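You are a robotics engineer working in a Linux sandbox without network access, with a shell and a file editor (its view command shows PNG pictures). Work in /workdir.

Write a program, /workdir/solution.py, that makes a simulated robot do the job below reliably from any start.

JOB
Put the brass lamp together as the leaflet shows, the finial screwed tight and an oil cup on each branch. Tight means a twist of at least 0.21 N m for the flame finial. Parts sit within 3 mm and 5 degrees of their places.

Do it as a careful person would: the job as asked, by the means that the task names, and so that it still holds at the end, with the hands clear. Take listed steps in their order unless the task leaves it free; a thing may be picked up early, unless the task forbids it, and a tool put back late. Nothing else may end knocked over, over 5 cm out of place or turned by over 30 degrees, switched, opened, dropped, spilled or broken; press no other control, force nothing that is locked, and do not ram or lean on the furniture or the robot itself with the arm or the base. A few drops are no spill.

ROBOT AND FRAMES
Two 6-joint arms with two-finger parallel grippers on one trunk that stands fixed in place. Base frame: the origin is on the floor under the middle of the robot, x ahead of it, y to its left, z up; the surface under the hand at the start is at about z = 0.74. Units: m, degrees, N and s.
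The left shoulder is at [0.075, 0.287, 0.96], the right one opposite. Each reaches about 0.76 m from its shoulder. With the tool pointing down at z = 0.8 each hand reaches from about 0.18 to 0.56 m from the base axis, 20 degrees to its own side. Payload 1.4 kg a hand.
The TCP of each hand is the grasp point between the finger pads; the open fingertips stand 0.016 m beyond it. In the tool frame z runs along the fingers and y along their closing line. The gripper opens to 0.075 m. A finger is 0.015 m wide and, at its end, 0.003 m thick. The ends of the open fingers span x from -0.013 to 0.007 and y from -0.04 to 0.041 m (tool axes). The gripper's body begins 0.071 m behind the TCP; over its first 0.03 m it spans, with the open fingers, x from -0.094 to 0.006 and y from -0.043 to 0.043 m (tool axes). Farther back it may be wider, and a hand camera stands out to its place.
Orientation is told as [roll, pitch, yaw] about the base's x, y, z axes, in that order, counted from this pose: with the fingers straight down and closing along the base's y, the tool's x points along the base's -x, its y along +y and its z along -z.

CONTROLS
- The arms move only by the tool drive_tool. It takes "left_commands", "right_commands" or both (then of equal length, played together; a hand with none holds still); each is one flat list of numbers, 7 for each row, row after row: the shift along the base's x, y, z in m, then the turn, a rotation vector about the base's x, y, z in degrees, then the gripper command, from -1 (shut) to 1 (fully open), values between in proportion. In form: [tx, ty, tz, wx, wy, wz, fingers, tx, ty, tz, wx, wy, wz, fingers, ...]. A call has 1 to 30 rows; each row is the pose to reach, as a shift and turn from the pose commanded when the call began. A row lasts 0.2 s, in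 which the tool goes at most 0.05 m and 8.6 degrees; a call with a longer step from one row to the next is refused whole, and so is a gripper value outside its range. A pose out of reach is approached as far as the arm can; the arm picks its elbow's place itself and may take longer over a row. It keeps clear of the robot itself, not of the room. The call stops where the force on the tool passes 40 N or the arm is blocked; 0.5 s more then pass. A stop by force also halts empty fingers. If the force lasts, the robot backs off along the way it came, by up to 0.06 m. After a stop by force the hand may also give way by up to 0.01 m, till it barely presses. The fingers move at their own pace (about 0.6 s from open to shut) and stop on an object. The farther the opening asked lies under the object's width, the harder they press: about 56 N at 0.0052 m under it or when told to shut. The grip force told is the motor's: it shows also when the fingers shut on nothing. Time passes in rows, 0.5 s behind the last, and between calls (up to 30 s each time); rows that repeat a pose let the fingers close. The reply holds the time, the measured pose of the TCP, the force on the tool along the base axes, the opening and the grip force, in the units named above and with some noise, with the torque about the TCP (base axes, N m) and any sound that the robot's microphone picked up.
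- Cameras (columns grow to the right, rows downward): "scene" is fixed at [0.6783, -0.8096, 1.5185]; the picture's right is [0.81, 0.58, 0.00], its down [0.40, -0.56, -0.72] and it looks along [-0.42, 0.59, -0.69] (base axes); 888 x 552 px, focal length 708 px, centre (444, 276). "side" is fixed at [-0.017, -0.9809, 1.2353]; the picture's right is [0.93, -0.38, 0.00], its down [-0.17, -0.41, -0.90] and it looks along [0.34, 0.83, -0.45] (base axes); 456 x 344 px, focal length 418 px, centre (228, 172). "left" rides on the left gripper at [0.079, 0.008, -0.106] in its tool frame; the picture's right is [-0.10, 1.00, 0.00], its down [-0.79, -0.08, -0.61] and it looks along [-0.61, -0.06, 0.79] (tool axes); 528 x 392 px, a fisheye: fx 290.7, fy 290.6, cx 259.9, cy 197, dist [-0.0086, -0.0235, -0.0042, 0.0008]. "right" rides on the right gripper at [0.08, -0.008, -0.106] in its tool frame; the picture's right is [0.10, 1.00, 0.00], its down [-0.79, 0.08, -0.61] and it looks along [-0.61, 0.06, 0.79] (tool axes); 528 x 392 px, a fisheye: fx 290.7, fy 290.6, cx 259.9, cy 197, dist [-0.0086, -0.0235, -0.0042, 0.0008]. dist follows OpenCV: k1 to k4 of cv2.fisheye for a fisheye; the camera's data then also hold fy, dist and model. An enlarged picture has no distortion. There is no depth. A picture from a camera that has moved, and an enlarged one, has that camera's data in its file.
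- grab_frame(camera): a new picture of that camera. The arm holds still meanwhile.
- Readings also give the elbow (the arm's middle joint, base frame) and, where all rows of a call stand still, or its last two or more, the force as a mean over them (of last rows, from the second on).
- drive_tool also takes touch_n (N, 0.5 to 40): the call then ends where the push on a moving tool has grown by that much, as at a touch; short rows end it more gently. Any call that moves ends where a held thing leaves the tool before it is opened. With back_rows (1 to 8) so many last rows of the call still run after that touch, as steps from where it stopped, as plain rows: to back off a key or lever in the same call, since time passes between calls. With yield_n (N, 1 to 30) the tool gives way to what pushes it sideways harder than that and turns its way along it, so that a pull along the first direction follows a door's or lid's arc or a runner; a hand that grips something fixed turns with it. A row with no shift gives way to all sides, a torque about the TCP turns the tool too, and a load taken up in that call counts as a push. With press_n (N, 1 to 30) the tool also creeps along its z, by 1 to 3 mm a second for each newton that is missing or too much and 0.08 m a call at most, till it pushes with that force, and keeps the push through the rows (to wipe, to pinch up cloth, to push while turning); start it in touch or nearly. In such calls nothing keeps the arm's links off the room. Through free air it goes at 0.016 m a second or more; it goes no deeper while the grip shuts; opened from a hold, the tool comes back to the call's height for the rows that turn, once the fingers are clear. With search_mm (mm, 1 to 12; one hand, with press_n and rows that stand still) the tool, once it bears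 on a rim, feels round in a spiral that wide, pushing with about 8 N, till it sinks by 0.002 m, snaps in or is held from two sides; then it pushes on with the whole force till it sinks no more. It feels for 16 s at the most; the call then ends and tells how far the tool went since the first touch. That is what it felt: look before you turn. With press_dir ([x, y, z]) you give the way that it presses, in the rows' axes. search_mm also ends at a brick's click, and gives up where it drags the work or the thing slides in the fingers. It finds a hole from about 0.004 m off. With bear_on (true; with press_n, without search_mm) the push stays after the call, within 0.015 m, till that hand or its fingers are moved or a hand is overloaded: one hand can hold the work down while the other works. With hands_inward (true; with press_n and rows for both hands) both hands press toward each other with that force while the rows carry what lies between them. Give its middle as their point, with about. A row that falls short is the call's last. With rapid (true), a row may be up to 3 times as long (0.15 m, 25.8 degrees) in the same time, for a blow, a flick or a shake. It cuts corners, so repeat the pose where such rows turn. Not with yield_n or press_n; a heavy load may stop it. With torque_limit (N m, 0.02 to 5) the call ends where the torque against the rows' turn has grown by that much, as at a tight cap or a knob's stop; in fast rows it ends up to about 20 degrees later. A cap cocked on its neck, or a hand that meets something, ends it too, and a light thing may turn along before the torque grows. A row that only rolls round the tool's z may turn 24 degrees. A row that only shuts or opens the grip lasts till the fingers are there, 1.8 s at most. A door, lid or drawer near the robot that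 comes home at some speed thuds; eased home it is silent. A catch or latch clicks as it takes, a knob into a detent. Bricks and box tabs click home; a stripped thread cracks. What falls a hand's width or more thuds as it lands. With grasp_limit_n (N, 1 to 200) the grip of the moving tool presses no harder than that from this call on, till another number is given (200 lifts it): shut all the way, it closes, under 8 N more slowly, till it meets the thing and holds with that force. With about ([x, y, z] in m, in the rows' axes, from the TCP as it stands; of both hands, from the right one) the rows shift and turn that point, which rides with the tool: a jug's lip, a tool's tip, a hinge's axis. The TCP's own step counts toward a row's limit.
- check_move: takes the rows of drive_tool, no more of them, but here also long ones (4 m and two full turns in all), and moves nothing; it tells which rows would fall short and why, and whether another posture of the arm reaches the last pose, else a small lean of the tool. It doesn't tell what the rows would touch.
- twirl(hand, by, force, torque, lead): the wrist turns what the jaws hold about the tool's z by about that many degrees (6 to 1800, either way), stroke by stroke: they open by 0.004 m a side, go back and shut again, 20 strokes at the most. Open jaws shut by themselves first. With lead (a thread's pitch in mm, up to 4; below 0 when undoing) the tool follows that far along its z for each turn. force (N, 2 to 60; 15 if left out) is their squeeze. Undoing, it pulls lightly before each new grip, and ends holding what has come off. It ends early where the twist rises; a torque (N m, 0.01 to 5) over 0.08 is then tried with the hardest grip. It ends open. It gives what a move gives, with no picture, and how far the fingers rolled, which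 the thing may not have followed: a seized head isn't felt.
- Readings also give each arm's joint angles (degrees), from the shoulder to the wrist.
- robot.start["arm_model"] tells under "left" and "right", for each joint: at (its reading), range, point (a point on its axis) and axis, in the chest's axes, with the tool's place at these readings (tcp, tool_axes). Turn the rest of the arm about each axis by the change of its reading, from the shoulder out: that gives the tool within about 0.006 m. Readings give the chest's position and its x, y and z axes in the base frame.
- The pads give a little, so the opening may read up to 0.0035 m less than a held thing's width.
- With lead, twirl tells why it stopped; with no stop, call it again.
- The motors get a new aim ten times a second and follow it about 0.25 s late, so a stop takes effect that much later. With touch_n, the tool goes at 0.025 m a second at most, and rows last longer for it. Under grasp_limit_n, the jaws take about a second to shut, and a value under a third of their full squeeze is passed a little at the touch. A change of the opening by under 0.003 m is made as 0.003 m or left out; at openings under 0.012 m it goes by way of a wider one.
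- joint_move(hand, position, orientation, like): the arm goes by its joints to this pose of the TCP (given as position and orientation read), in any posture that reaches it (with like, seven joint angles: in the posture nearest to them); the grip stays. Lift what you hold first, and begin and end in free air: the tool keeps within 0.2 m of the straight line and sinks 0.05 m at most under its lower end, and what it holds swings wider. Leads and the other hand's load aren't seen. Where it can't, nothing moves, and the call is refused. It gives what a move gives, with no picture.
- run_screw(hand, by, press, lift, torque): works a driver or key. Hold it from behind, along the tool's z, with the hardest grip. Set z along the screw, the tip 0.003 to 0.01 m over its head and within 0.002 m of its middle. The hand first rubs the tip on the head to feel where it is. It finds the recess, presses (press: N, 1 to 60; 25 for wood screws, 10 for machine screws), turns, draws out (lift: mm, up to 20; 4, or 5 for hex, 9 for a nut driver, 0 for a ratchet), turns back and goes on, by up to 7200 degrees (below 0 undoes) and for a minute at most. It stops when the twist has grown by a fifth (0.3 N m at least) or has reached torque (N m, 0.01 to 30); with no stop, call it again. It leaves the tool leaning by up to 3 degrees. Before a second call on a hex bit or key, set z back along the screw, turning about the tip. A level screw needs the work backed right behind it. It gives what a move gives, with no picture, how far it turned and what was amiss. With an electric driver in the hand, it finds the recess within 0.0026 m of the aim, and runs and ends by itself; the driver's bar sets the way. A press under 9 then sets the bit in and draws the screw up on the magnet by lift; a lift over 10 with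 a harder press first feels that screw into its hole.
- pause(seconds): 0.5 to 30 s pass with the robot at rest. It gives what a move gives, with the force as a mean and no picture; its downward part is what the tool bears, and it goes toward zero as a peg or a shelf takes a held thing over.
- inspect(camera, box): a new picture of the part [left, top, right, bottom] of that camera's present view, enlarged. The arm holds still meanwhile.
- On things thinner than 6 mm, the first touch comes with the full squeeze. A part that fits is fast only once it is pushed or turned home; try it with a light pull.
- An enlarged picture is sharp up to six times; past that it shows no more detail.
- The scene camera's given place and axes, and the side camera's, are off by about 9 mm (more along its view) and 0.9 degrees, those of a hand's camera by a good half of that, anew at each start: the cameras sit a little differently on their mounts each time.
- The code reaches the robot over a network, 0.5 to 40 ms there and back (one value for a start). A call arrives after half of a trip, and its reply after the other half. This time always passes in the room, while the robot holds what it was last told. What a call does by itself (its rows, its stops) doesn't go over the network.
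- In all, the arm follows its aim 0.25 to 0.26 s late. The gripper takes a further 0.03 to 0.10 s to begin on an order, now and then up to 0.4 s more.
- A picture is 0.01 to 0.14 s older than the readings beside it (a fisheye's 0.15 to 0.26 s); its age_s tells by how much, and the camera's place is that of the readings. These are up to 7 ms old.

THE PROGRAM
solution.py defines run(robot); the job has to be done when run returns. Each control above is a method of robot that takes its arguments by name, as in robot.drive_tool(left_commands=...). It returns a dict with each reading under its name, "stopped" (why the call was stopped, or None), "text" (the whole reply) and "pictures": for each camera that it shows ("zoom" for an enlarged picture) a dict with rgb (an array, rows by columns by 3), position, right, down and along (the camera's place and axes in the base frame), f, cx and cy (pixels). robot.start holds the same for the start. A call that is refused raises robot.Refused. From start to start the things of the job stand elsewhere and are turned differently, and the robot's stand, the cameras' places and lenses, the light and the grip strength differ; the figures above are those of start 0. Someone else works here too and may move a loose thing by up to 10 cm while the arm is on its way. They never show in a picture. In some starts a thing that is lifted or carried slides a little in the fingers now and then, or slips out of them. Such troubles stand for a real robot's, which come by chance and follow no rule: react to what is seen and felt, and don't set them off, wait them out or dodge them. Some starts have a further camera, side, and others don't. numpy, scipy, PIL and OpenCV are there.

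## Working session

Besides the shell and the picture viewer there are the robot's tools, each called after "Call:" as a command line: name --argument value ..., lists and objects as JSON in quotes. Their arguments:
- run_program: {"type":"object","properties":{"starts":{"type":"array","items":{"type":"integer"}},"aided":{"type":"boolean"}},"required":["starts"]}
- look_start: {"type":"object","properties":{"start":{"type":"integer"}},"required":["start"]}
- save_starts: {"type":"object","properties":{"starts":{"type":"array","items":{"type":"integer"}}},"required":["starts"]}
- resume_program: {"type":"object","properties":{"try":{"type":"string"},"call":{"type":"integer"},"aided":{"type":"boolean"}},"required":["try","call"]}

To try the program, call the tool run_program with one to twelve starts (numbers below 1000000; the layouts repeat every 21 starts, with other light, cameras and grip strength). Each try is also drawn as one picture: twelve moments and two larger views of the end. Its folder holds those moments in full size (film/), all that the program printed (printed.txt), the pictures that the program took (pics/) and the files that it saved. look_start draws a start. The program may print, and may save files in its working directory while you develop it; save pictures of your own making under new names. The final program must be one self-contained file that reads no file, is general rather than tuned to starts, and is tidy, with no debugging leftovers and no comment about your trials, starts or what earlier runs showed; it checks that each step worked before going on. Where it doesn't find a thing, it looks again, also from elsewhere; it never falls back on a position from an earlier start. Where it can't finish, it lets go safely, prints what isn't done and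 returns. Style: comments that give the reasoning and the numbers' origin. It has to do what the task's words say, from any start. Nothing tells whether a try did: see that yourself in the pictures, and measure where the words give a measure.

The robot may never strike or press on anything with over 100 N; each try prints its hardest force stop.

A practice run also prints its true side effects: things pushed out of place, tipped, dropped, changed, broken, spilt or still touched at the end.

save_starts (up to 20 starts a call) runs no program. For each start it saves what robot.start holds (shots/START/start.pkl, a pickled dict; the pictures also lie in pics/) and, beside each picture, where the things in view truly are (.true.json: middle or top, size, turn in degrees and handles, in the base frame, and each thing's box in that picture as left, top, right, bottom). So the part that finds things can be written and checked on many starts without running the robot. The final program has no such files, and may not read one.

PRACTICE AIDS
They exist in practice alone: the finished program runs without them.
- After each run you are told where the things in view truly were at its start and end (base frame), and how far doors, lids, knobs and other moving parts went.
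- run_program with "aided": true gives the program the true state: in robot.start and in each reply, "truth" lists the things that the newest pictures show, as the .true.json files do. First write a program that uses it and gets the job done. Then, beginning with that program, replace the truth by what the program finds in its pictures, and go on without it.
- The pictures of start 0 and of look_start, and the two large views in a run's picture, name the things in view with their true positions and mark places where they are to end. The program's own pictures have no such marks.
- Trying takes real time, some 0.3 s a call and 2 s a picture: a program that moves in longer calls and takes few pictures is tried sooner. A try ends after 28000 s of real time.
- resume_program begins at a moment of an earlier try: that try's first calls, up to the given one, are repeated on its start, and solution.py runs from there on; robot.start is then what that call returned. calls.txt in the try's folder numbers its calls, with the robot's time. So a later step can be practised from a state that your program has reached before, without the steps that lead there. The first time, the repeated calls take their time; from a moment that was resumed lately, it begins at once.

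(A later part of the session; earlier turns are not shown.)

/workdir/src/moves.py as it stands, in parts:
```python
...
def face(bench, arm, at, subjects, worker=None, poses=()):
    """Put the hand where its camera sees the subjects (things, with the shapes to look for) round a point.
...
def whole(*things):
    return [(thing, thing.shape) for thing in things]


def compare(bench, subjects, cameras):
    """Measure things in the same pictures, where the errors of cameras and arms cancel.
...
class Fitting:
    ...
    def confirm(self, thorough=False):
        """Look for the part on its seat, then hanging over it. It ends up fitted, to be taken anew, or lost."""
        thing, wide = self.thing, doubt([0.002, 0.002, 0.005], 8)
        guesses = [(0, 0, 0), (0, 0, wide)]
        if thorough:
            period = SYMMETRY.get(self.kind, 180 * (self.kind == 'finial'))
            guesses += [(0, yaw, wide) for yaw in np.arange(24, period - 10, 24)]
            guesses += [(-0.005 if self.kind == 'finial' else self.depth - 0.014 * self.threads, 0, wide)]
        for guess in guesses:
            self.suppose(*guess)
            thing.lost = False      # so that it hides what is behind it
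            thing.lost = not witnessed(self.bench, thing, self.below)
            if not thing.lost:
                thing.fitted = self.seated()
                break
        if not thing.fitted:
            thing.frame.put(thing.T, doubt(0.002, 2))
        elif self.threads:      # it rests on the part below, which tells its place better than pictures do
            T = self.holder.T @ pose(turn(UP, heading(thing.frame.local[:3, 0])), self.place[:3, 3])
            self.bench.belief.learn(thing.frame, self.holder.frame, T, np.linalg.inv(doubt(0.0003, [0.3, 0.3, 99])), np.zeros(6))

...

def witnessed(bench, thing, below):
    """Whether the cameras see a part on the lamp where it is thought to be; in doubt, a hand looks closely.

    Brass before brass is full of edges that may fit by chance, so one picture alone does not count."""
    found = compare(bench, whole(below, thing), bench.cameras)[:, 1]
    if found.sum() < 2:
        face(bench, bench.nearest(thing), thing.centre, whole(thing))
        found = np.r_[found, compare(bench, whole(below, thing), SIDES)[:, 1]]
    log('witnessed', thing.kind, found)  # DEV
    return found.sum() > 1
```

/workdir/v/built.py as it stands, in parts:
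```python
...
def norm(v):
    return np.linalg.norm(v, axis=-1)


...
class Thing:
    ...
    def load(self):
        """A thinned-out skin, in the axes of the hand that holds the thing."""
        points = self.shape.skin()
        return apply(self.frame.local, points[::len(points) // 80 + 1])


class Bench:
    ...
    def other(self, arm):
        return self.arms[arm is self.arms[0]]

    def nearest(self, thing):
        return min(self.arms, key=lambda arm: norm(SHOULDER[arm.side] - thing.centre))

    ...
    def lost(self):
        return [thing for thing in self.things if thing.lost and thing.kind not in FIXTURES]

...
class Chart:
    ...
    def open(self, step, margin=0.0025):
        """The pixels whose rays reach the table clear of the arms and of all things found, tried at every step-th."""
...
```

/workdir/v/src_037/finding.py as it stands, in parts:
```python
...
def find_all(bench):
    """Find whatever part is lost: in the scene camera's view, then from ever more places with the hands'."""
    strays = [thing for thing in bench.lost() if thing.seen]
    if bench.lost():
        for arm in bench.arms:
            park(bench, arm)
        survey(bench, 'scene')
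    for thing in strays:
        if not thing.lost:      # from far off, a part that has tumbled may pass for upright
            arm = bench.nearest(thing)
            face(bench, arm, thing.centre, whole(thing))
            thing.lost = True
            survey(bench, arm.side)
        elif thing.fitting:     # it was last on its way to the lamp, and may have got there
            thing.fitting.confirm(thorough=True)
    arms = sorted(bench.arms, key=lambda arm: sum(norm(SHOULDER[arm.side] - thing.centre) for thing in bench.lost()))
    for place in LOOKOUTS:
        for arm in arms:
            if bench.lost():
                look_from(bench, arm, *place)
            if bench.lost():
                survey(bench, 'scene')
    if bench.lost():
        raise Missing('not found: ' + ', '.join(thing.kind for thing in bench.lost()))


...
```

View /workdir/v/a.png

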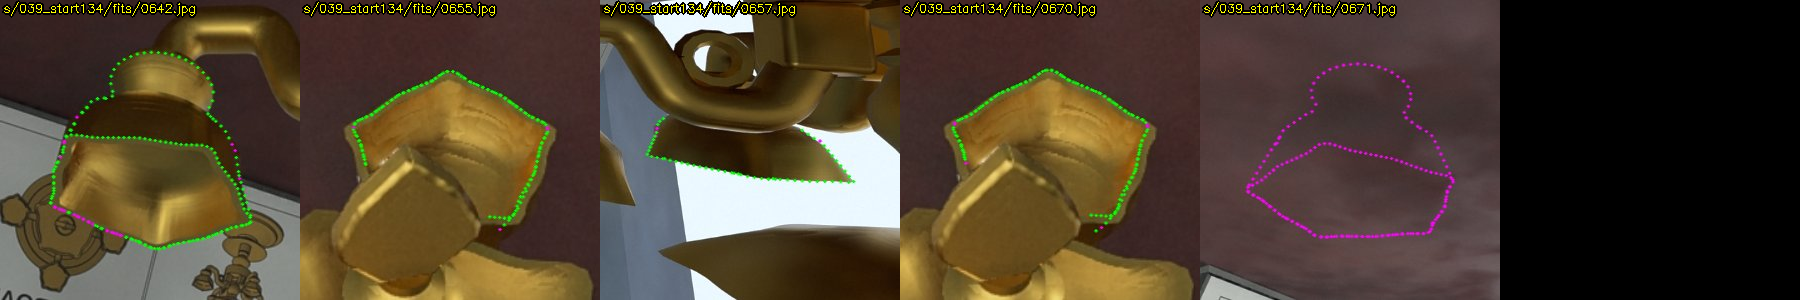

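```bash
cd /workdir; tools/ed <<'E'
sub('moves.py',("""witnessed(self.bench, thing, self.below)""","""witnessed(self.bench, thing, self.below, 1 + thorough)"""),
("""def witnessed(bench, thing, below):
    \"\"\"Whether the cameras see a part on the lamp where it is thought to be; in doubt, a hand looks closely.

    Brass before brass is full of edges that may fit by chance, so one picture alone does not count.\"\"\"
    found = compare(bench, whole(below, thing), bench.cameras)[:, 1]
    if found.sum() < 2:
        face(bench, bench.nearest(thing), thing.centre, whole(thing))
        found = np.r_[found, compare(bench, whole(below, thing), SIDES)[:, 1]]
    log('witnessed', thing.kind, found)  # DEV
    return found.sum() > 1
""","""def witnessed(bench, thing, below, votes=1):
    \"\"\"Whether so many more pictures show a part on the lamp than miss it there. In doubt, the hands look closely.\"\"\"
    found, near = compare(bench, whole(below, thing), bench.cameras)[:, 1], bench.nearest(thing)
    for arm, doubtful in ((near, range(-3, 2)), (bench.other(near), range(votes))):
        if found.sum() in doubtful:
            face(bench, arm, thing.centre, whole(thing))
            found = np.r_[found, compare(bench, whole(below, thing), [arm.side])[:, 1]]
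    log('witnessed', thing.kind, found)  # DEV
    return found.sum() >= votes
"""),
("""        \"\"\"Look for the part on its seat, then hanging over it. It ends up fitted, to be taken anew, or lost.\"\"\"
""","""        \"\"\"Look for the part on its seat, then hanging over it. It ends up fitted, to be taken anew, or lost.

        Brass before brass is full of edges, so among many guesses one may fit by chance in a single picture.\"\"\"
"""))
sub('finding.py',("""    \"\"\"Find whatever part is lost: in the scene camera's view, then from ever more places with the hands'.\"\"\"
    strays""","""    \"\"\"Find whatever part is lost: in the scene camera's view, then from ever more places with the hands'.\"\"\"
    for thing in bench.lost():
        if thing.fitting:       # it was last on its way to the lamp, and may have got there
            thing.fitting.confirm(thorough=True)
    strays"""),
("""        elif thing.fitting:     # it was last on its way to the lamp, and may have got there
            thing.fitting.confirm(thorough=True)
""",""))
E
for s in 133 140; do n=$(grep "held up" runs/039_start$s/log.txt | head -1 | awk '{print $1}'); echo == $s $n; tools/l.sh 039_start$s $((n-16)) $((n+6)) 140 "fit#"; done; grep -n "def steer" -A52 src/arm.py | head -75
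```

```text
== 133 635
 619 settle [ 0.3 -1.3 0.3 -1. -0.7 -2.3] [ 1.3 -0.1 0.2 2.7 -2.2 0.2]
 622 settle [ 1.4 -1. 0.7 0.6 -6.1 -3.2] [ 0.7 0.3 -0.1 0.9 -0.5 -1.4]
 624 settle [-0.2 0.4 -0.1 -0.3 1.9 4.2] [ 0.9 0.1 0. 1.5 -1.3 0.5]
 624 before close [ 0.2 -0.4 0.1 0.3 -1.9 -4.2]
 625 closed 18.9 20.0
 628 in hand 18.9 [-1.3 0.2 -0. 0.3 -0.1 -0.7]
 633 astray right [ 8.3 5.2 25.5 50.9 -105.1 7.5] [0.3 0.7 2.7] [ 31.4 20.9 130.5 -50.4 36.7 -12.1]
 634 astray right [ 8.3 5.2 25.5 50.8 -104.9 7.5] [0.4 1.2 1.6] [ 31.4 20.9 130.5 -50.4 36.7 -12.1]
 635 ENTERING FAILED True [ 10.2 5.5 65.2 48.4 -94.7 8.4]
 635 TROUBLE the right arm is held up 
 639 lift 11.99 5.01 [ 0. 0.1 -1.4]
 641 lift 12.15 -7.15 [ 0.4 0.9 -1.1]
 641 put down branch [ 36.4 -36.5 74.7] -3.43 [0.1 1. 0. ]
== 140 468
 452 off [-0.1 0.8 19.1 0.1 0.1 -0.2] sd [2.9 3.9 2.7 3.3 5.3 3.4]
 454 sink 12.12 0.0 [-0. 0.9 15.1 0.4 -0.1 0. ] [-0.5 0.6 0.3]
 456 sink 8.13 0.0 [-0.4 -0.2 9.1 0.2 -0. 0. ] [-1. -1. 0.5]
 458 off [-0.7 -0.8 9.1 0. 0.1 -0.1] sd [3.3 4.1 3.4 3.8 5.8 3.6]
 460 sink 2.06 0.0 [-0.4 -0.5 2.8 0. -0.1 -0.2] [-0.2 -1.5 0. ]
 461 sink -2.0 0.0 [-0.2 -0.4 -0.8 0.1 -0.2 -0.2] [-2.1 -1.5 -0.2]
 462 sink -6.0 1.5 [ 0.4 0.5 -1.3 0.7 -0.8 -0.1] [0.4 1.4 0.3]
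 466 astray right [ -0.6 -3.3 -27.3 -75.3 45.5 8.9] [ 2. 3.5 -6.8] [ 63.6 52.4 109.4 -68.4 147.6 -88.6]
 467 astray right [ -0.6 -3.3 -27.7 -77. 45.3 9.4] [ 0.8 0.8 -4.7] [ 63.6 52.5 109.4 -68.5 147.6 -88.7]
 468 TROUBLE the right arm is held up 
237:    def steer(self, q, free=True):
238-        """Go through the postures, each joint aimed ahead by its friction and the tool above by its sag.
239-
240-        The sag (base axes for the shift, tool axes for the turn) is learned only in free air, and only by a
241-        share of each miss, as much of that is scatter. In touch, what the tool falls short by tells the push."""
242-        way = np.clip(np.diff(q, axis=0, prepend=[self.q]) / 0.15, -1, 1)
243-        for swivel in q[:, 0]:
244-            self.swivel = np.clip(self.swivel, swivel - self.BACKLASH, swivel + self.BACKLASH)
245-        self.play(self.aim(q + self.FRICTION * way))
246-        if free:
247-            miss = difference(self.read, forward(self.side, q[-1])[0])
248-            DEV.bend(self, np.r_[miss, self.sag] * 1000, way[-1], len(q))  # DEV
249-            step = np.r_[np.clip(miss[:3], -0.006, 0.006), np.clip(miss[3:] @ self.read[:3, :3], -0.02, 0.02)]
250-            self.sag = self.sag + 0.45 * step
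251-
252-    def follow(self, poses, pace=0.015, free=True):
253-        """Go straight from one true pose to the next, at most pace (m) in a row."""
254-        q, room = self.reach(np.array(between([self.T, *poses], pace, 330 * pace)))
255-        if room.min() < min(-2, self.reach(self.T)[1] - 0.5):
256-            raise Trouble(f'a pose is out of the {self.side} arm\'s reach')
257-        self.steer(q, free)
258-
259-    def settle(self, T, within, tries=4):
260-        """Go to a pose close by, and again if the tool is not within so many m of it.
261-
262-        A tool that stays well off touches something: what it falls short by is then no sag to be learned."""
263-        sag, misses = self.sag, [np.inf]
264-        for _ in range(tries):
265-            error = difference(T, self.T)
266-            if norm(error[:3]) < within and norm(error[3:]) < 0.008 + within * 4:
267-                return
268-            self.follow([T])
269-            misses.append(norm(difference(T, self.T)[:3]))
270-            if min(misses[-2:]) > 0.003 and misses[-1] > 0.75 * misses[-2]:
271-                self.sag = sag
272-                log('      blocked', difference(T, self.T) * 1000, self.force)  # DEV
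273-                return
274-            log('      settle', difference(T, self.T) * 1000, self.sag * 1000)  # DEV
275-
276-    def holds(self):
277-        """Whether the fingers still stand about as far apart as when they took the thing."""
278-        return self.held is not None and self.width > 0.6 * self.span
279-
280-    def slipped(self, cov):
281-        """Allow for the held part having moved round the pinch."""
282-        J = lever(self.held.T[:3, 3] - apply(self.T, self.pad))
283-        self.held.frame.loosen(J @ cov @ J.T)
284-
285-    def relax(self):
286-        """Stop pushing: aim the arm at where it is."""
287-        self.working = 0.0
288-        self.steer(self.q[None], free=False)
289-
```

```bash
cd /workdir; sed -n 160,236p src/arm.py; sed -n 1,400p src/space.py | grep -n "def travel" -A42; tools/l.sh 039_start140 462 490 150 "fit#" | head -20
```

```text
        moved = difference(self.read, before)
        moved = norm(moved[:3]) / 0.1 + norm(moved[3:]) / 0.5
        kept = np.exp(-moved)
        self.bench.belief.cov[self.loose] *= kept
        self.bench.belief.cov[:, self.loose] *= kept
        backlash = self.slopes[:, 0] * np.radians(self.BACKLASH) * (min(moved / 0.01, 1) * 0.3 + 0.5 * (1 - kept))
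        self.loosen((1 - kept ** 2) * PLAY + np.outer(backlash, backlash))
        self.nudge(np.r_[np.zeros(18), (kept - 1) * self.errors[18:]])

    def reach(self, T):
        """Joint readings and room left for true tool poses."""
        q, room = inverse(self.side, inv(self.base) @ nudged(T, -self.slack) @ inv(self.seat), self.zeros)
        return q - flex(q), room

    def posed(self, q):
        """True tool poses for joint readings."""
        return nudged(self.base @ forward(self.side, q + flex(q) + self.zeros)[0] @ self.seat, self.slack)

    def balls(self, q=None, width=None):
        """Centres and radii of the balls of the hand and the links, now or at given joint angles."""
        hand = hand_balls(self.T if q is None else self.posed(q), self.width if width is None else width)
        links = link_balls(self.side, (self.q if q is None else q) + self.zeros)
        return np.concatenate([hand[0], apply(self.base, links[0])], -2), np.r_[hand[1], links[1]]

    def droop(self, q):
        """Degrees by which the joints give under the part in the hand, or the twist that it works against."""
        T, points, axes = forward(self.side, q)
        torque = self.working * UP
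        if self.holds():
            middle = apply(T @ self.held.frame.local, self.held.shape.centre)
            torque = WEIGHT[self.held.kind] * np.cross(UP, middle[..., None, :] - points)
        return (axes * torque).sum(-1) / self.STIFFNESS

    def aim(self, q):
        """The commanded poses at which the arm would stand at these joint angles, if it touched nothing."""
        q = q - self.droop(q)
        # The elbow is straight at 14 degrees. Keeping it bent, with its neighbours making up, costs 2 mm of reach.
        T = forward(self.side, q + np.maximum(23 - q[..., 2:3], 0) * [0, -0.49, 1, -0.51, 0, 0])[0]
        return shifted(T @ pose(rot(-self.sag[3:])), -self.sag[:3])

    def send(self, rows, **options):
        """One call of the drive, through the poses."""
        bench, steps = self.bench, np.array([difference(T, self.command) for T in rows])
        grip = np.full(len(rows), np.clip(self.opening / 0.0375 - 1, -1, 1))
        order = {self.side + '_commands': np.column_stack([steps[:, :3], np.degrees(steps[:, 3:]), grip]).ravel().tolist()}
        # A row that falls short would move the commanded pose without a word, so the robot is asked first.
        if np.abs(steps).max() > 0.005 and any('short' in key for key in bench.call('check_move', **order)):
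            log('SHORT', bench.robot.last['text'], len(rows), self.q, inverse(self.side, rows[-1]))  # DEV
            raise Trouble(f'the {self.side} arm would fall short')
        reply = bench.call('drive_tool', **order, **options)
        self.command = rows[-1]
        for arm in bench.arms:
            if reply['stopped']:    # the robot then aims both hands at where they are
                arm.command = read_pose(reply, arm.side)
            arm.note(reply)
        if reply['stopped']:
            self.command = self.aim(self.q)
            raise Trouble(f'the {self.side} arm was stopped: {reply["stopped"]}')

    def play(self, poses, **options):
        """Command the poses in turn, in rows that keep within 0.05 m and 8.6 degrees, and come to rest:
        the arm trails by 0.25 s, and a picture may be as much older than its readings."""
        rows = between([self.command, *poses], 0.045, 7.5)
        rows += rows[-1:] * 2
        while rows:
            turns = [norm(difference(T, self.command)[3:]) for T in rows[:30]]
            count = np.argmax(np.append(turns, np.inf) > 2.5)
            self.send(rows[:count], **options)
            rows = rows[count:]
        for _ in range(2):
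            behind = difference(self.aim(self.q), self.command)
            if norm(behind[:3]) < 0.025 and norm(behind[3:]) < 0.12:
                return
            log('astray', self.side, behind * 1000, self.force, self.q)  # DEV
            self.send([self.command] * 5)
        raise Trouble(f'the {self.side} arm is held up')

120:def travel(bench, arm, T, pace=0.04):
121-    """Take the arm to a true pose along a free way."""
122-    goal, room = arm.reach(T)
123-    if room < 0:
124-        raise Trouble(f'a pose is out of the {arm.side} arm\'s reach')
125-    q = Space(bench, arm).route(goal, arm.width)
126-    poses, last, rows = forward(arm.side, q)[0], arm.read, []
127-    for k in range(len(q) - 1):
128-        step = difference(poses[k + 1], last)
129-        # Short rows near both ends, where things are close and the arm would cut corners.
130-        near = min(norm(poses[k, :3, 3] - end[:3, 3]) for end in (arm.read, poses[-1]))
131-        if max(norm(step[:3]), norm(step[3:]) / 3.2) > min(pace, 0.015 + near / 2):
132-            rows, last = rows + [k], poses[k]
133-    arm.steer(q[rows + [-1]])
134-
135-
136-def withdraw(bench, arm):
137-    """Draw the hand straight back out of wherever it is."""
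138-    arm.follow([Space(bench, arm).way_out(arm.T, arm.width)[0]], 0.01, free=False)
 462 sink -6.0 1.5 [ 0.4 0.5 -1.3 0.7 -0.8 -0.1] [0.4 1.4 0.3]
 466 astray right [ -0.6 -3.3 -27.3 -75.3 45.5 8.9] [ 2. 3.5 -6.8] [ 63.6 52.4 109.4 -68.4 147.6 -88.6]
 467 astray right [ -0.6 -3.3 -27.7 -77. 45.3 9.4] [ 0.8 0.8 -4.7] [ 63.6 52.5 109.4 -68.5 147.6 -88.7]
 468 TROUBLE the right arm is held up 
 478 astray right [ 0.1 -4.8 -37.5 -95.1 65.3 15.8] [ 2.1 0.3 -6.3] [ 65.1 45.4 114.7 -56.7 147. -85.9]
 479 astray right [ -0. -4.9 -37.5 -95.1 65.3 15.8] [ 1.9 1.1 -6.1] [ 65.1 45.4 114.7 -56.8 147. -85.9]
 480 trouble passed over: the right arm is held up
```

```bash
cd /workdir; grep -n "LIMIT\|LOW\b\|HIGH\b" src/*.py | head; grep -n "def inverse" -A42 src/kin.py; python3 - <<'E'
import pickle
s=pickle.load(open('/workdir/shots/0/start.pkl','rb'))
m=s['arm_model']['right']
print({k:(v if k!='joints' else [(j['at'],j['range']) for j in v]) for k,v in m.items()} if isinstance(m,dict) else m)
E
grep -h astray runs/03[469]_start*/log.txt | awk '!s[$1]++' | sed 's/  */ /g' | cut -c1-150 | head -30
```

```text
src/kin.py:101:Q_LOW = np.array([-148, -88, 2, -88, 2, -118.0])
src/kin.py:102:Q_HIGH = np.array([173, 118, 175, 88, 178, 118.0])
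src/kin.py:145:    return q, np.minimum(np.minimum(q - Q_LOW, Q_HIGH - q).min(-1), (STRETCH - span) * 1000)
src/space.py:91:            vias = np.clip(vias - [0, 0.7 * scatter, 0, 0, 0, 0], Q_LOW + 8, Q_HIGH - 8)
127:def inverse(side, T, zeros=0.0):
128-    """Joint readings for a tool pose, and the room left: degrees to a joint's end or mm to the usable stretch."""
129-    s = MIRROR[side]
130-    R = T[..., :3, :3]
131-    W = T[..., :3, 3] - R @ TCP - SHOULDER[side]
132-    out = unit(W * [1, 1, 0])
133-    x, z = R[..., 0], R[..., 2]
134-    sideways = np.arcsin(np.clip((z * np.cross(UP, out)).sum(-1), -1, 1))
135-    pitch = np.arctan2((z * out).sum(-1), z[..., 2])
136-    pitch = np.where(pitch < -np.pi / 3, pitch + 2 * np.pi, pitch)
137-    w = out * np.cos(pitch)[..., None] - UP * np.sin(pitch)[..., None]
138-    roll = np.arctan2((x * np.cross(z, w)).sum(-1), (x * w).sum(-1))
139-    r, v = norm(W[..., :2]) - 0.02 - WRIST * np.sin(pitch), W[..., 2] - WRIST * np.cos(pitch)
140-    span = np.hypot(r, v)
141-    bend = np.arccos(np.clip((span ** 2 - UPPER ** 2 - FORE ** 2) / (2 * UPPER * FORE), -1, 1))
142-    lift = np.arctan2(r, v) - np.arctan2(FORE * np.sin(bend), UPPER + FORE * np.cos(bend))
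143-    q = np.degrees(np.stack([s * np.arctan2(W[..., 1], W[..., 0]), lift, bend + FORE_BEND,
144-                             pitch - lift - bend - FORE_BEND, np.pi / 2 - s * sideways, s * roll], -1)) - zeros
145-    return q, np.minimum(np.minimum(q - Q_LOW, Q_HIGH - q).min(-1), (STRETCH - span) * 1000)
146-
147-
148-def read_pose(reply, side):
149-    R = Rotation.from_euler('xyz', reply[side + '_orientation'], degrees=True).as_matrix() @ DOWN
150-    return pose(R, reply[side + '_position'])
{'at': [14.13, 10.76, 0.0, 96.3, 73.04, 89.68, 14.13], 'range': [[-148.0, 173.0], [-88.0, 118.0], [0.0, 0.0], [2.0, 175.0], [-88.0, 88.0], [2.0, 178.0], [-118.0, 118.0]], 'point': [[0.06, -0.3, -0.0409], [0.0794, -0.2951, 0.0], [0.0794, -0.2951, 0.0], [0.1272, -0.2831, 0.2594], [0.3714, -0.2216, 0.2448], [0.4096, -0.212, 0.1708], [0.3712, -0.2215, 0.1355]], 'axis': [[0.0, 0.0, 1.0], [-0.2441, 0.9697, 0.0], [0.0, 0.0, 0.0], [-0.2441, 0.9697, 0.0], [-0.2441, 0.9697, 0.0], [-0.9697, -0.2441, 0.0017], [-0.0031, 0.005, -1.0]], 'slides': [False, False, False, False, False, False, False], 'tcp': [0.3268, -0.2208, 0.0047], 'tool_axes': [[-1.0, 0.0, 0.0031], [0.0001, 1.0, 0.005], [-0.0031, 0.005, -1.0]]}
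 97 astray right [ 19.2 2.3 44.3 8.2 -74.5 -6.9] [-1.9 1.1 11.4] [22.8 85.9 22.1 39.9 94.1 4.5]
 98 astray right [ 32.8 7.6 61.3 31.7 -134.9 -8. ] [-1.4 0.5 13.9] [22.8 85. 21.4 37.7 94.2 4.5]
1305 astray left [ 26.4 -4.6 41.7 -45.5 -137.2 -7.6] [-3. 1.3 6.5] [ 17. 89. 20.8 57.8 51. 108.7]
1306 astray left [ 23.6 -3.7 36. -41.4 -122.7 -6.3] [-3.6 1.8 6.7] [ 17. 88.8 22.3 57.3 51. 108.8]
 785 astray left [ 15.8 -16.2 30.3 -61.3 -72.6 -4.2] [-1.7 1. 3.9] [ 34.8 45.6 89.1 43.2 108.6 -94.4]
 786 astray left [ 15.9 -16.3 30.3 -62.4 -73.9 -5.1] [-2. 0. 4.2] [ 34.8 45.5 89.2 43. 108.6 -94.5]
1461 astray right [ 12.9 -1.2 27.5 11.5 -61.5 -6.6] [-1.2 -0.4 3.2] [ 2. 77.2 56.1 -12.8 83.3 84.5]
1462 astray right [ 13. -1.2 27.5 11.5 -61.5 -6.6] [-2.1 -0.3 3.8] [ 2. 77.2 56.1 -12.8 83.3 84.5]
 744 astray left [ 12.6 -14.8 24.6 -56.1 -62.1 -8. ] [-1.1 0.1 2.2] [ 39.1 44.5 88.4 44.6 100.1 -78. ]
 745 astray left [ 12.7 -14.9 24.5 -56.1 -62.1 -8.2] [-0.9 0.8 3.4] [ 39.1 44.5 88.3 44.6 100.1 -78. ]
 633 astray right [ 8.3 5.2 25.5 50.9 -105.1 7.5] [0.3 0.7 2.7] [ 31.4 20.9 130.5 -50.4 36.7 -12.1]
 634 astray right [ 8.3 5.2 25.5 50.8 -104.9 7.5] [0.4 1.2 1.6] [ 31.4 20.9 130.5 -50.4 36.7 -12.1]
 466 astray right [ -0.6 -3.3 -27.3 -75.3 45.5 8.9] [ 2. 3.5 -6.8] [ 63.6 52.4 109.4 -68.4 147.6 -88.6]
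 467 astray right [ -0.6 -3.3 -27.7 -77. 45.3 9.4] [ 0.8 0.8 -4.7] [ 63.6 52.5 109.4 -68.5 147.6 -88.7]
 478 astray right [ 0.1 -4.8 -37.5 -95.1 65.3 15.8] [ 2.1 0.3 -6.3] [ 65.1 45.4 114.7 -56.7 147. -85.9]
 479 astray right [ -0. -4.9 -37.5 -95.1 65.3 15.8] [ 1.9 1.1 -6.1] [ 65.1 45.4 114.7 -56.8 147. -85.9]
```

```bash
cd /workdir; cat > solution.py <<'E'
import cv2, numpy as np
def run(robot):
    for c in ('scene','side','left','right'):
        try: r=robot.grab_frame(camera=c)
        except robot.Refused: continue
        p=r['pictures'][c]; cv2.imwrite('now_%s.png'%c,p['rgb'][:,:,::-1])
        if c in('scene','side'):
            P=(np.array(robot.start['right_position'])-p['position']); u=p['cx']+p['f']*(P@p['right'])/(P@p['along']); v=p['cy']+p['f']*(P@p['down'])/(P@p['along']); h=p['f']*0.22/np.linalg.norm(P)
            H,W=p['rgb'].shape[:2]
            z=robot.inspect(camera=c,box=[int(max(u-h*1.3,0)),int(max(v-h*1.2,0)),int(min(u+h*1.3,W)),int(min(v+h*0.6,H))])['pictures']['zoom']; cv2.imwrite('zoom_%s.png'%c,z['rgb'][:,:,::-1])
    print(robot.start['text'][:900])
E
```

```text
(no output)
```

Call:
resume_program --try "039_start140" --call 467

```text
start 140: the program ran to its end; ended at 444 s after 6 calls; force stops 0; side effects: lp branch0 is still touched; picture: runs/040_start140/film.png
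truly, at the start (base frame, m): lamp foot middle [0.45, -0.01, 0.849], turned -90.0 degrees; drip dish middle [0.625, 0.138, 0.75], turned 121.0 degrees; stout lamp stem middle [0.377, 0.098, 0.76], turned 179.0 degrees; branch ring middle [0.529, 0.302, 0.749], turned -168.0 degrees; slim lamp stem middle [0.483, 0.119, 0.765], turned -22.0 degrees; star oil bowl middle [0.375, 0.327, 0.753], turned 129.0 degrees; lamp bead middle [0.516, 0.397, 0.747], turned -100.0 degrees; lamp branch middle [0.351, -0.294, 0.748], turned -42.0 degrees; small oil cup middle [0.59, -0.008, 0.754], turned -20.0 degrees; lamp branch middle [0.614, -0.374, 0.748], turned 45.0 degrees; small oil cup middle [0.402, -0.134, 0.754], turned 24.0 degrees; lamp branch middle [0.326, -0.136, 0.748], turned -96.0 degrees; small oil cup middle [0.706, -0.182, 0.754], turned 105.0 degrees; lamp branch middle [0.456, -0.414, 0.748], turned -47.0 degrees; small oil cup middle [0.356, -0.407, 0.754], turned 157.0 degrees; flame finial middle [0.327, -0.039, 0.749], turned 16.0 degrees
truly, at the end (base frame, m): lamp foot middle [0.45, -0.01, 0.849], turned -90.0 degrees; drip dish middle [0.45, -0.01, 0.79], turned 60.0 degrees; stout lamp stem middle [0.45, -0.01, 0.82], turned 179.0 degrees; branch ring middle [0.449, -0.01, 0.85], turned 98.0 degrees; slim lamp stem middle [0.45, -0.011, 0.885], turned -27.0 degrees; star oil bowl middle [0.375, 0.327, 0.753], turned 129.0 degrees; lamp bead middle [0.516, 0.397, 0.747], turned -100.0 degrees; lamp branch middle [0.443, 0.038, 0.873], turned 98.0 degrees; small oil cup middle [0.59, -0.008, 0.754], turned -20.0 degrees; lamp branch middle [0.614, -0.374, 0.748], turned 45.0 degrees; small oil cup middle [0.402, -0.134, 0.754], turned 24.0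 degrees; lamp branch middle [0.5, -0.004, 0.865], turned 8.0 degrees; small oil cup middle [0.706, -0.182, 0.754], turned 105.0 degrees; lamp branch middle [0.399, -0.018, 0.865], turned -172.0 degrees; small oil cup middle [0.356, -0.407, 0.754], turned 157.0 degrees; flame finial middle [0.327, -0.039, 0.749], turned 16.0 degrees
t: 443.6
left_position: [0.4614, 0.1591, 0.9215]
left_orientation: [6.8, -71.3, -102.4]
left_contact_force: [-1.3, -0.2, -0.4]
left_mean force: [-0.62, -0.03, 0.2]
left_ft_torque: [-0.01, 0.0, 0.02]
left_grip_width: 0.0437
left_finger_force: 0.0
left_joint angles: [-0.3, 40.5, 0.0, 80.1, 75.4, 19.4, -109.2]
left_elbow: [0.2522, 0.301, 1.1611]
right_position: [0.4233, 0.0653, 0.8979]
right_orientation: [-88.2, 1.5, 96.1]
right_contact_force: [-0.2, 0.8, -6.3]
right_mean force: [0.87, 1.01, -5.46]
right_ft_torque: [-0.01, 0.05, 0.01]
right_grip_width: 0.0443
right_finger_force: 2.3
right_joint angles: [63.7, 52.6, 0.0, 109.3, -68.5, 147.6, -88.6]
right_elbow: [0.1621, -0.0942, 1.1199]
right joints allow a turn about the tool's z of: [200.0, -20.0]
chest position: [0.0002, -0.0001, 0.96]
chest axes: [[1.0, 0.0, -0.0001], [0.0, 1.0, 0.0], [0.0001, 0.0, 1.0]]
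```

Call:
resume_program --try "039_start133" --call 634

```text
start 133: the program ran to its end; ended at 664 s after 6 calls; force stops 0; side effects: lp branch2 is still touched; picture: runs/041_start133/film.png
truly, at the start (base frame, m): lamp foot middle [0.451, 0.046, 0.849], turned -90.0 degrees; drip dish middle [0.547, 0.211, 0.75], turned 8.0 degrees; stout lamp stem middle [0.428, 0.201, 0.76], turned -97.0 degrees; branch ring middle [0.357, 0.25, 0.749], turned -97.0 degrees; slim lamp stem middle [0.375, 0.427, 0.765], turned 56.0 degrees; star oil bowl middle [0.513, 0.491, 0.753], turned 155.0 degrees; lamp bead middle [0.429, 0.378, 0.747], turned -85.0 degrees; lamp branch middle [0.348, 0.174, 0.748], turned -3.0 degrees; small oil cup middle [0.582, 0.074, 0.754], turned 126.0 degrees; lamp branch middle [0.317, -0.197, 0.748], turned -96.0 degrees; small oil cup middle [0.403, -0.185, 0.754], turned -36.0 degrees; lamp branch middle [0.725, -0.071, 0.748], turned -168.0 degrees; small oil cup middle [0.322, -0.015, 0.754], turned 161.0 degrees; lamp branch middle [0.407, -0.289, 0.748], turned 101.0 degrees; small oil cup middle [0.681, -0.191, 0.754], turned 90.0 degrees; flame finial middle [0.531, 0.363, 0.749], turned 166.0 degrees
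truly, at the end (base frame, m): lamp foot middle [0.451, 0.046, 0.849], turned -90.0 degrees; drip dish middle [0.452, 0.045, 0.79], turned 22.0 degrees; stout lamp stem middle [0.451, 0.046, 0.82], turned -83.0 degrees; branch ring middle [0.452, 0.046, 0.849], turned 175.0 degrees; slim lamp stem middle [0.451, 0.046, 0.883], turned -149.0 degrees; star oil bowl middle [0.513, 0.491, 0.753], turned 155.0 degrees; lamp bead middle [0.429, 0.378, 0.747], turned -85.0 degrees; lamp branch middle [0.503, 0.042, 0.864], turned -5.0 degrees; small oil cup middle [0.582, 0.074, 0.754], turned 126.0 degrees; lamp branch middle [0.447, -0.005, 0.864], turned -95.0 degrees; small oil cup middle [0.403, -0.185, 0.754], turned -36.0 degrees; lamp branch middle [0.409, 0.057, 0.93], turned 176.0 degrees; small oil cup middle [0.322, -0.015, 0.754], turned 161.0 degrees; lamp branch middle [0.458, 0.097, 0.865], turned 81.0 degrees; small oil cup middle [0.681, -0.191, 0.754], turned 90.0 degrees; flame finial middle [0.531, 0.363, 0.749], turned 166.0 degrees
t: 663.9
left_position: [0.2948, 0.468, 1.0193]
left_orientation: [-1.4, -23.5, 37.4]
left_contact_force: [-0.5, 0.0, -0.3]
left_mean force: [0.41, 0.25, -0.07]
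left_ft_torque: [0.0, 0.03, 0.02]
left_grip_width: 0.0
left_finger_force: 38.5
left_joint angles: [-36.3, -7.9, 0.0, 103.6, 60.8, 89.0, 0.9]
left_elbow: [0.0471, 0.2899, 1.221]
right_position: [0.3792, 0.0467, 0.9433]
right_orientation: [-25.8, -82.7, 111.4]
right_contact_force: [0.1, 1.6, 2.4]
right_mean force: [0.24, 0.89, 2.56]
right_ft_torque: [0.03, -0.14, 0.04]
right_grip_width: 0.0189
right_finger_force: 51.2
right_joint angles: [31.6, 21.0, 0.0, 130.5, -50.4, 36.7, -12.1]
right_elbow: [0.1569, -0.2401, 1.2069]
right joints allow a turn about the tool's z of: [130.0, -100.0]
chest position: [0.0, -0.0001, 0.96]
chest axes: [[1.0, 0.0, 0.0], [0.0, 1.0, 0.0], [0.0, 0.0, 1.0]]
```

```bash
cd /workdir && ls && wc -l src/*.py && head -30 solution.py && ls runs | tail -20
```

```text
pics
runs
shots
solution.py
src
start0
tools
v
   295 src/arm.py
    46 src/arm0.py
    95 src/belief.py
   242 src/bench.py
    45 src/dev.py
    38 src/dims.py
   192 src/edges.py
    64 src/exp.py
   306 src/finding.py
   251 src/fit.py
    90 src/grips.py
   280 src/job.py
   150 src/kin.py
    15 src/main.py
    80 src/models.py
   527 src/moves.py
   121 src/plan.py
   192 src/shapes.py
   138 src/space.py
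   223 src/turns.py
    51 src/view.py
  3441 total
import cv2, numpy as np
def run(robot):
    for c in ('scene','side','left','right'):
        try: r=robot.grab_frame(camera=c)
        except robot.Refused: continue
        p=r['pictures'][c]; cv2.imwrite('now_%s.png'%c,p['rgb'][:,:,::-1])
        if c in('scene','side'):
            P=(np.array(robot.start['right_position'])-p['position']); u=p['cx']+p['f']*(P@p['right'])/(P@p['along']); v=p['cy']+p['f']*(P@p['down'])/(P@p['along']); h=p['f']*0.22/np.linalg.norm(P)
            H,W=p['rgb'].shape[:2]
            z=robot.inspect(camera=c,box=[int(max(u-h*1.3,0)),int(max(v-h*1.2,0)),int(min(u+h*1.3,W)),int(min(v+h*0.6,H))])['pictures']['zoom']; cv2.imwrite('zoom_%s.png'%c,z['rgb'][:,:,::-1])
    print(robot.start['text'][:900])
037_start129
037_start130
037_start131
037_start132
038_start120
038_start126
039_start133
039_start134
039_start135
039_start136
039_start137
039_start138
039_start139
039_start140
039_start141
039_start142
039_start143
039_start144
040_start140
041_start133
```

```bash
cd /workdir && cat src/space.py
```

```text
from arm import *


# --- Keeping clear -------------------------------------------------------------------------------------------

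TRUNK = np.array([[-0.2, -0.42, 0.0], [0.125, 0.42, 0.89]])     # corners of the plate that carries the arms
CLEAR = 0.015       # m kept round the hand on free moves: several times the error of a fast move


class Space:
    """Everything that one arm has to keep clear of, as it stands now."""

    def __init__(self, bench, arm, ignore=(), other=True):
        self.arm = arm
        things = [t for t in bench.things if t not in ignore and t is not arm.held]
        self.tree = cKDTree(np.vstack([bench.clutter] + [t.skin() for t in things]), balanced_tree=False, compact_nodes=False)
        self.other = bench.other(arm).balls() if other else None

    def clearance(self, q, width, load=None, floor=0.0):
        """Least free distance for each posture. Bulky parts of the arm count 5 mm larger than the fingertips.

        load: points of a held thing, in tool axes. floor: how much lower the table counts."""
        centres, radii = self.arm.balls(q, width)
        radii = radii + 0.005 * np.r_[~TIPS, np.ones(len(radii) - len(TIPS))]
        if load is not None:
            centres = np.concatenate([apply(self.arm.posed(q), load), centres], -2)
            radii = np.r_[np.zeros(len(load)), radii]
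        small = radii < 0.02
        gap = centres[..., 2] - TABLE + floor - radii
        for mine, far in ((small, 0.035), (~small, 0.09)):
            apart = self.tree.query(centres[..., mine, :], distance_upper_bound=far)[0]
            gap[..., mine] = np.minimum(gap[..., mine], apart - radii[mine])
        gap = gap.min(-1)
        # check_move shows that the robot keeps about 0.04 m from its plate and 0.015 m from its upper arm.
        ends, sizes = centres[..., :-4, :], radii[:-4]
        outside = np.maximum(np.maximum(TRUNK[0] - ends, ends - TRUNK[1]), 0)
        gap = np.minimum(gap, (norm(outside) - sizes).min(-1) - 0.034)
        links = len(radii) - 12
        hand = np.r_[:links - len(PALM_BALLS):5, links - len(PALM_BALLS):links]
        upper = norm(centres[..., hand, None, :] - centres[..., None, -4:, :])
        gap = np.minimum(gap, (upper - radii[hand, None] - radii[-4:]).min((-1, -2)) - 0.01)
        if self.other is not None:
            mine, theirs = ((r > 0.006) | (np.arange(len(r)) % 6 == 0) for r in (radii, self.other[1]))
            apart = norm(centres[..., mine, None, :] - self.other[0][theirs])
            gap = np.minimum(gap, (apart - radii[mine, None] - self.other[1][theirs]).min((-1, -2)) - 0.015)
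        return gap

    def route(self, goal, width):
        """Joint angles along a free way to the goal. If need be, it first leads out of the tight ends."""
        start, load = self.arm.q, self.arm.held.load() if self.arm.held else None
        with suppress(Trouble):
            return self.link(start, goal, width, load)
        outward, inward = self.escape(start, width, load), self.escape(goal, width, load)
        return np.vstack([outward, self.link(outward[-1], inward[-1], width, load), inward[::-1]])

    def escape(self, q, width, load):
        """Small steps from a posture into the open, each the one of many drawn that gains most room."""
        way, draw = [q], np.random.default_rng(0)
        for _ in range(10):
            steps = way[-1] + np.linspace(0, 1, 5)[:, None, None] * draw.normal(0, [1, 1, 1, 2, 2, 3], (80, 6))
            gap = np.minimum(self.clearance(steps, width, load), 2 * CLEAR)
            gain = (gap[-1] - gap[0]) * (gap.min(0) > gap[0] - 0.0005) * (self.arm.reach(self.arm.posed(steps[-1]))[1] > 1)
            if gain.max() > 0.0005:
                way.append(steps[-1, gain.argmax()])
        return np.array(way)

    def link(self, start, goal, width, load):
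        """A free way between two postures: direct, or by way of one or two drawn ones."""
        arm = self.arm
        ends = self.clearance(np.array([start, goal]), width, load)
        tips = arm.posed(np.array([start, goal]))[:, :3, 3]

        def leg(a, b):
            return a + np.linspace(0, 1, int(np.abs((b - a) * [1, 1, 1, 0.6, 0.5, 0.4]).max() / 2) + 2)[1:, None] * (b - a)

        def free(a, b):
            # Near an end that is itself tight, the way need only widen with the distance from it.
            for q in (leg(a, b)[3::4], leg(a, b)):
                if len(q):
                    away = norm(arm.posed(q)[:, None, :3, 3] - tips)
                    need = np.minimum((ends - 0.002 + 0.15 * away).min(1), CLEAR)
                    if (self.clearance(q, width, load) < need).any():
                        return False
            return True

        if free(start, goal):
            return leg(start, goal)
        draw = np.random.default_rng(0)
        for scatter in (8, 16, 28, 45):
            vias = start + draw.uniform(0, 1, (70, 1)) * (goal - start) + draw.normal(0, scatter, (70, 6))
            vias = np.clip(vias - [0, 0.7 * scatter, 0, 0, 0, 0], Q_LOW + 8, Q_HIGH - 8)
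            vias = vias[(arm.reach(arm.posed(vias))[1] > 5) & (self.clearance(vias, width, load) > 1.5 * CLEAR)]
            vias = vias[np.argsort(norm(vias - start) + norm(vias - goal))]
            outward, inward = [], []
            for via in vias[:25]:
                out, back = free(start, via), free(via, goal)
                if out and back:
                    return np.vstack([leg(start, via), leg(via, goal)])
                outward, inward = outward + [via] * out, inward + [via] * back
            for a in outward[:4]:
                for b in inward[:4]:
                    if free(a, b):
                        return np.vstack([leg(start, a), leg(a, b), leg(b, goal)])
        raise Trouble(f'no free way for the {arm.side} arm')

    def way_out(self, T, width, length=0.05):
        """The straight way off a tight place that gains room soonest: its end, and the least room on it."""
        back = -T[:3, 2]
        ways = unit([back, back + 0.4 * UP, back + UP, back + 3 * UP, UP, back * [1, 1, 0]]
                    + [back + 0.4 * sign * T[:3, 0] for sign in (1, -1)])
        steps = length * np.array([0.06, 0.12, 0.2, 0.3, 0.45, 0.7, 1.0])
        poses = shifted(T, ways[:, None] * steps[:, None])
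        q, room = self.arm.reach(poses)
        usable = np.minimum.accumulate(room, 1) > min(self.arm.reach(T)[1], 0) - 0.5
        gap = np.where(usable, self.clearance(q, width, floor=0.003), -0.001)
        best = np.argmax(4 * gap.min(1) + np.minimum(gap, CLEAR).mean(1) + 0.01 * usable.mean(1))
        return [T, *poses[best]][usable[best].sum()], gap[best].min()


def travel(bench, arm, T, pace=0.04):
    """Take the arm to a true pose along a free way."""
    goal, room = arm.reach(T)
    if room < 0:
        raise Trouble(f'a pose is out of the {arm.side} arm\'s reach')
    q = Space(bench, arm).route(goal, arm.width)
    poses, last, rows = forward(arm.side, q)[0], arm.read, []
    for k in range(len(q) - 1):
        step = difference(poses[k + 1], last)
        # Short rows near both ends, where things are close and the arm would cut corners.
        near = min(norm(poses[k, :3, 3] - end[:3, 3]) for end in (arm.read, poses[-1]))
        if max(norm(step[:3]), norm(step[3:]) / 3.2) > min(pace, 0.015 + near / 2):
            rows, last = rows + [k], poses[k]
    arm.steer(q[rows + [-1]])


def withdraw(bench, arm):
    """Draw the hand straight back out of wherever it is."""
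    arm.follow([Space(bench, arm).way_out(arm.T, arm.width)[0]], 0.01, free=False)
```

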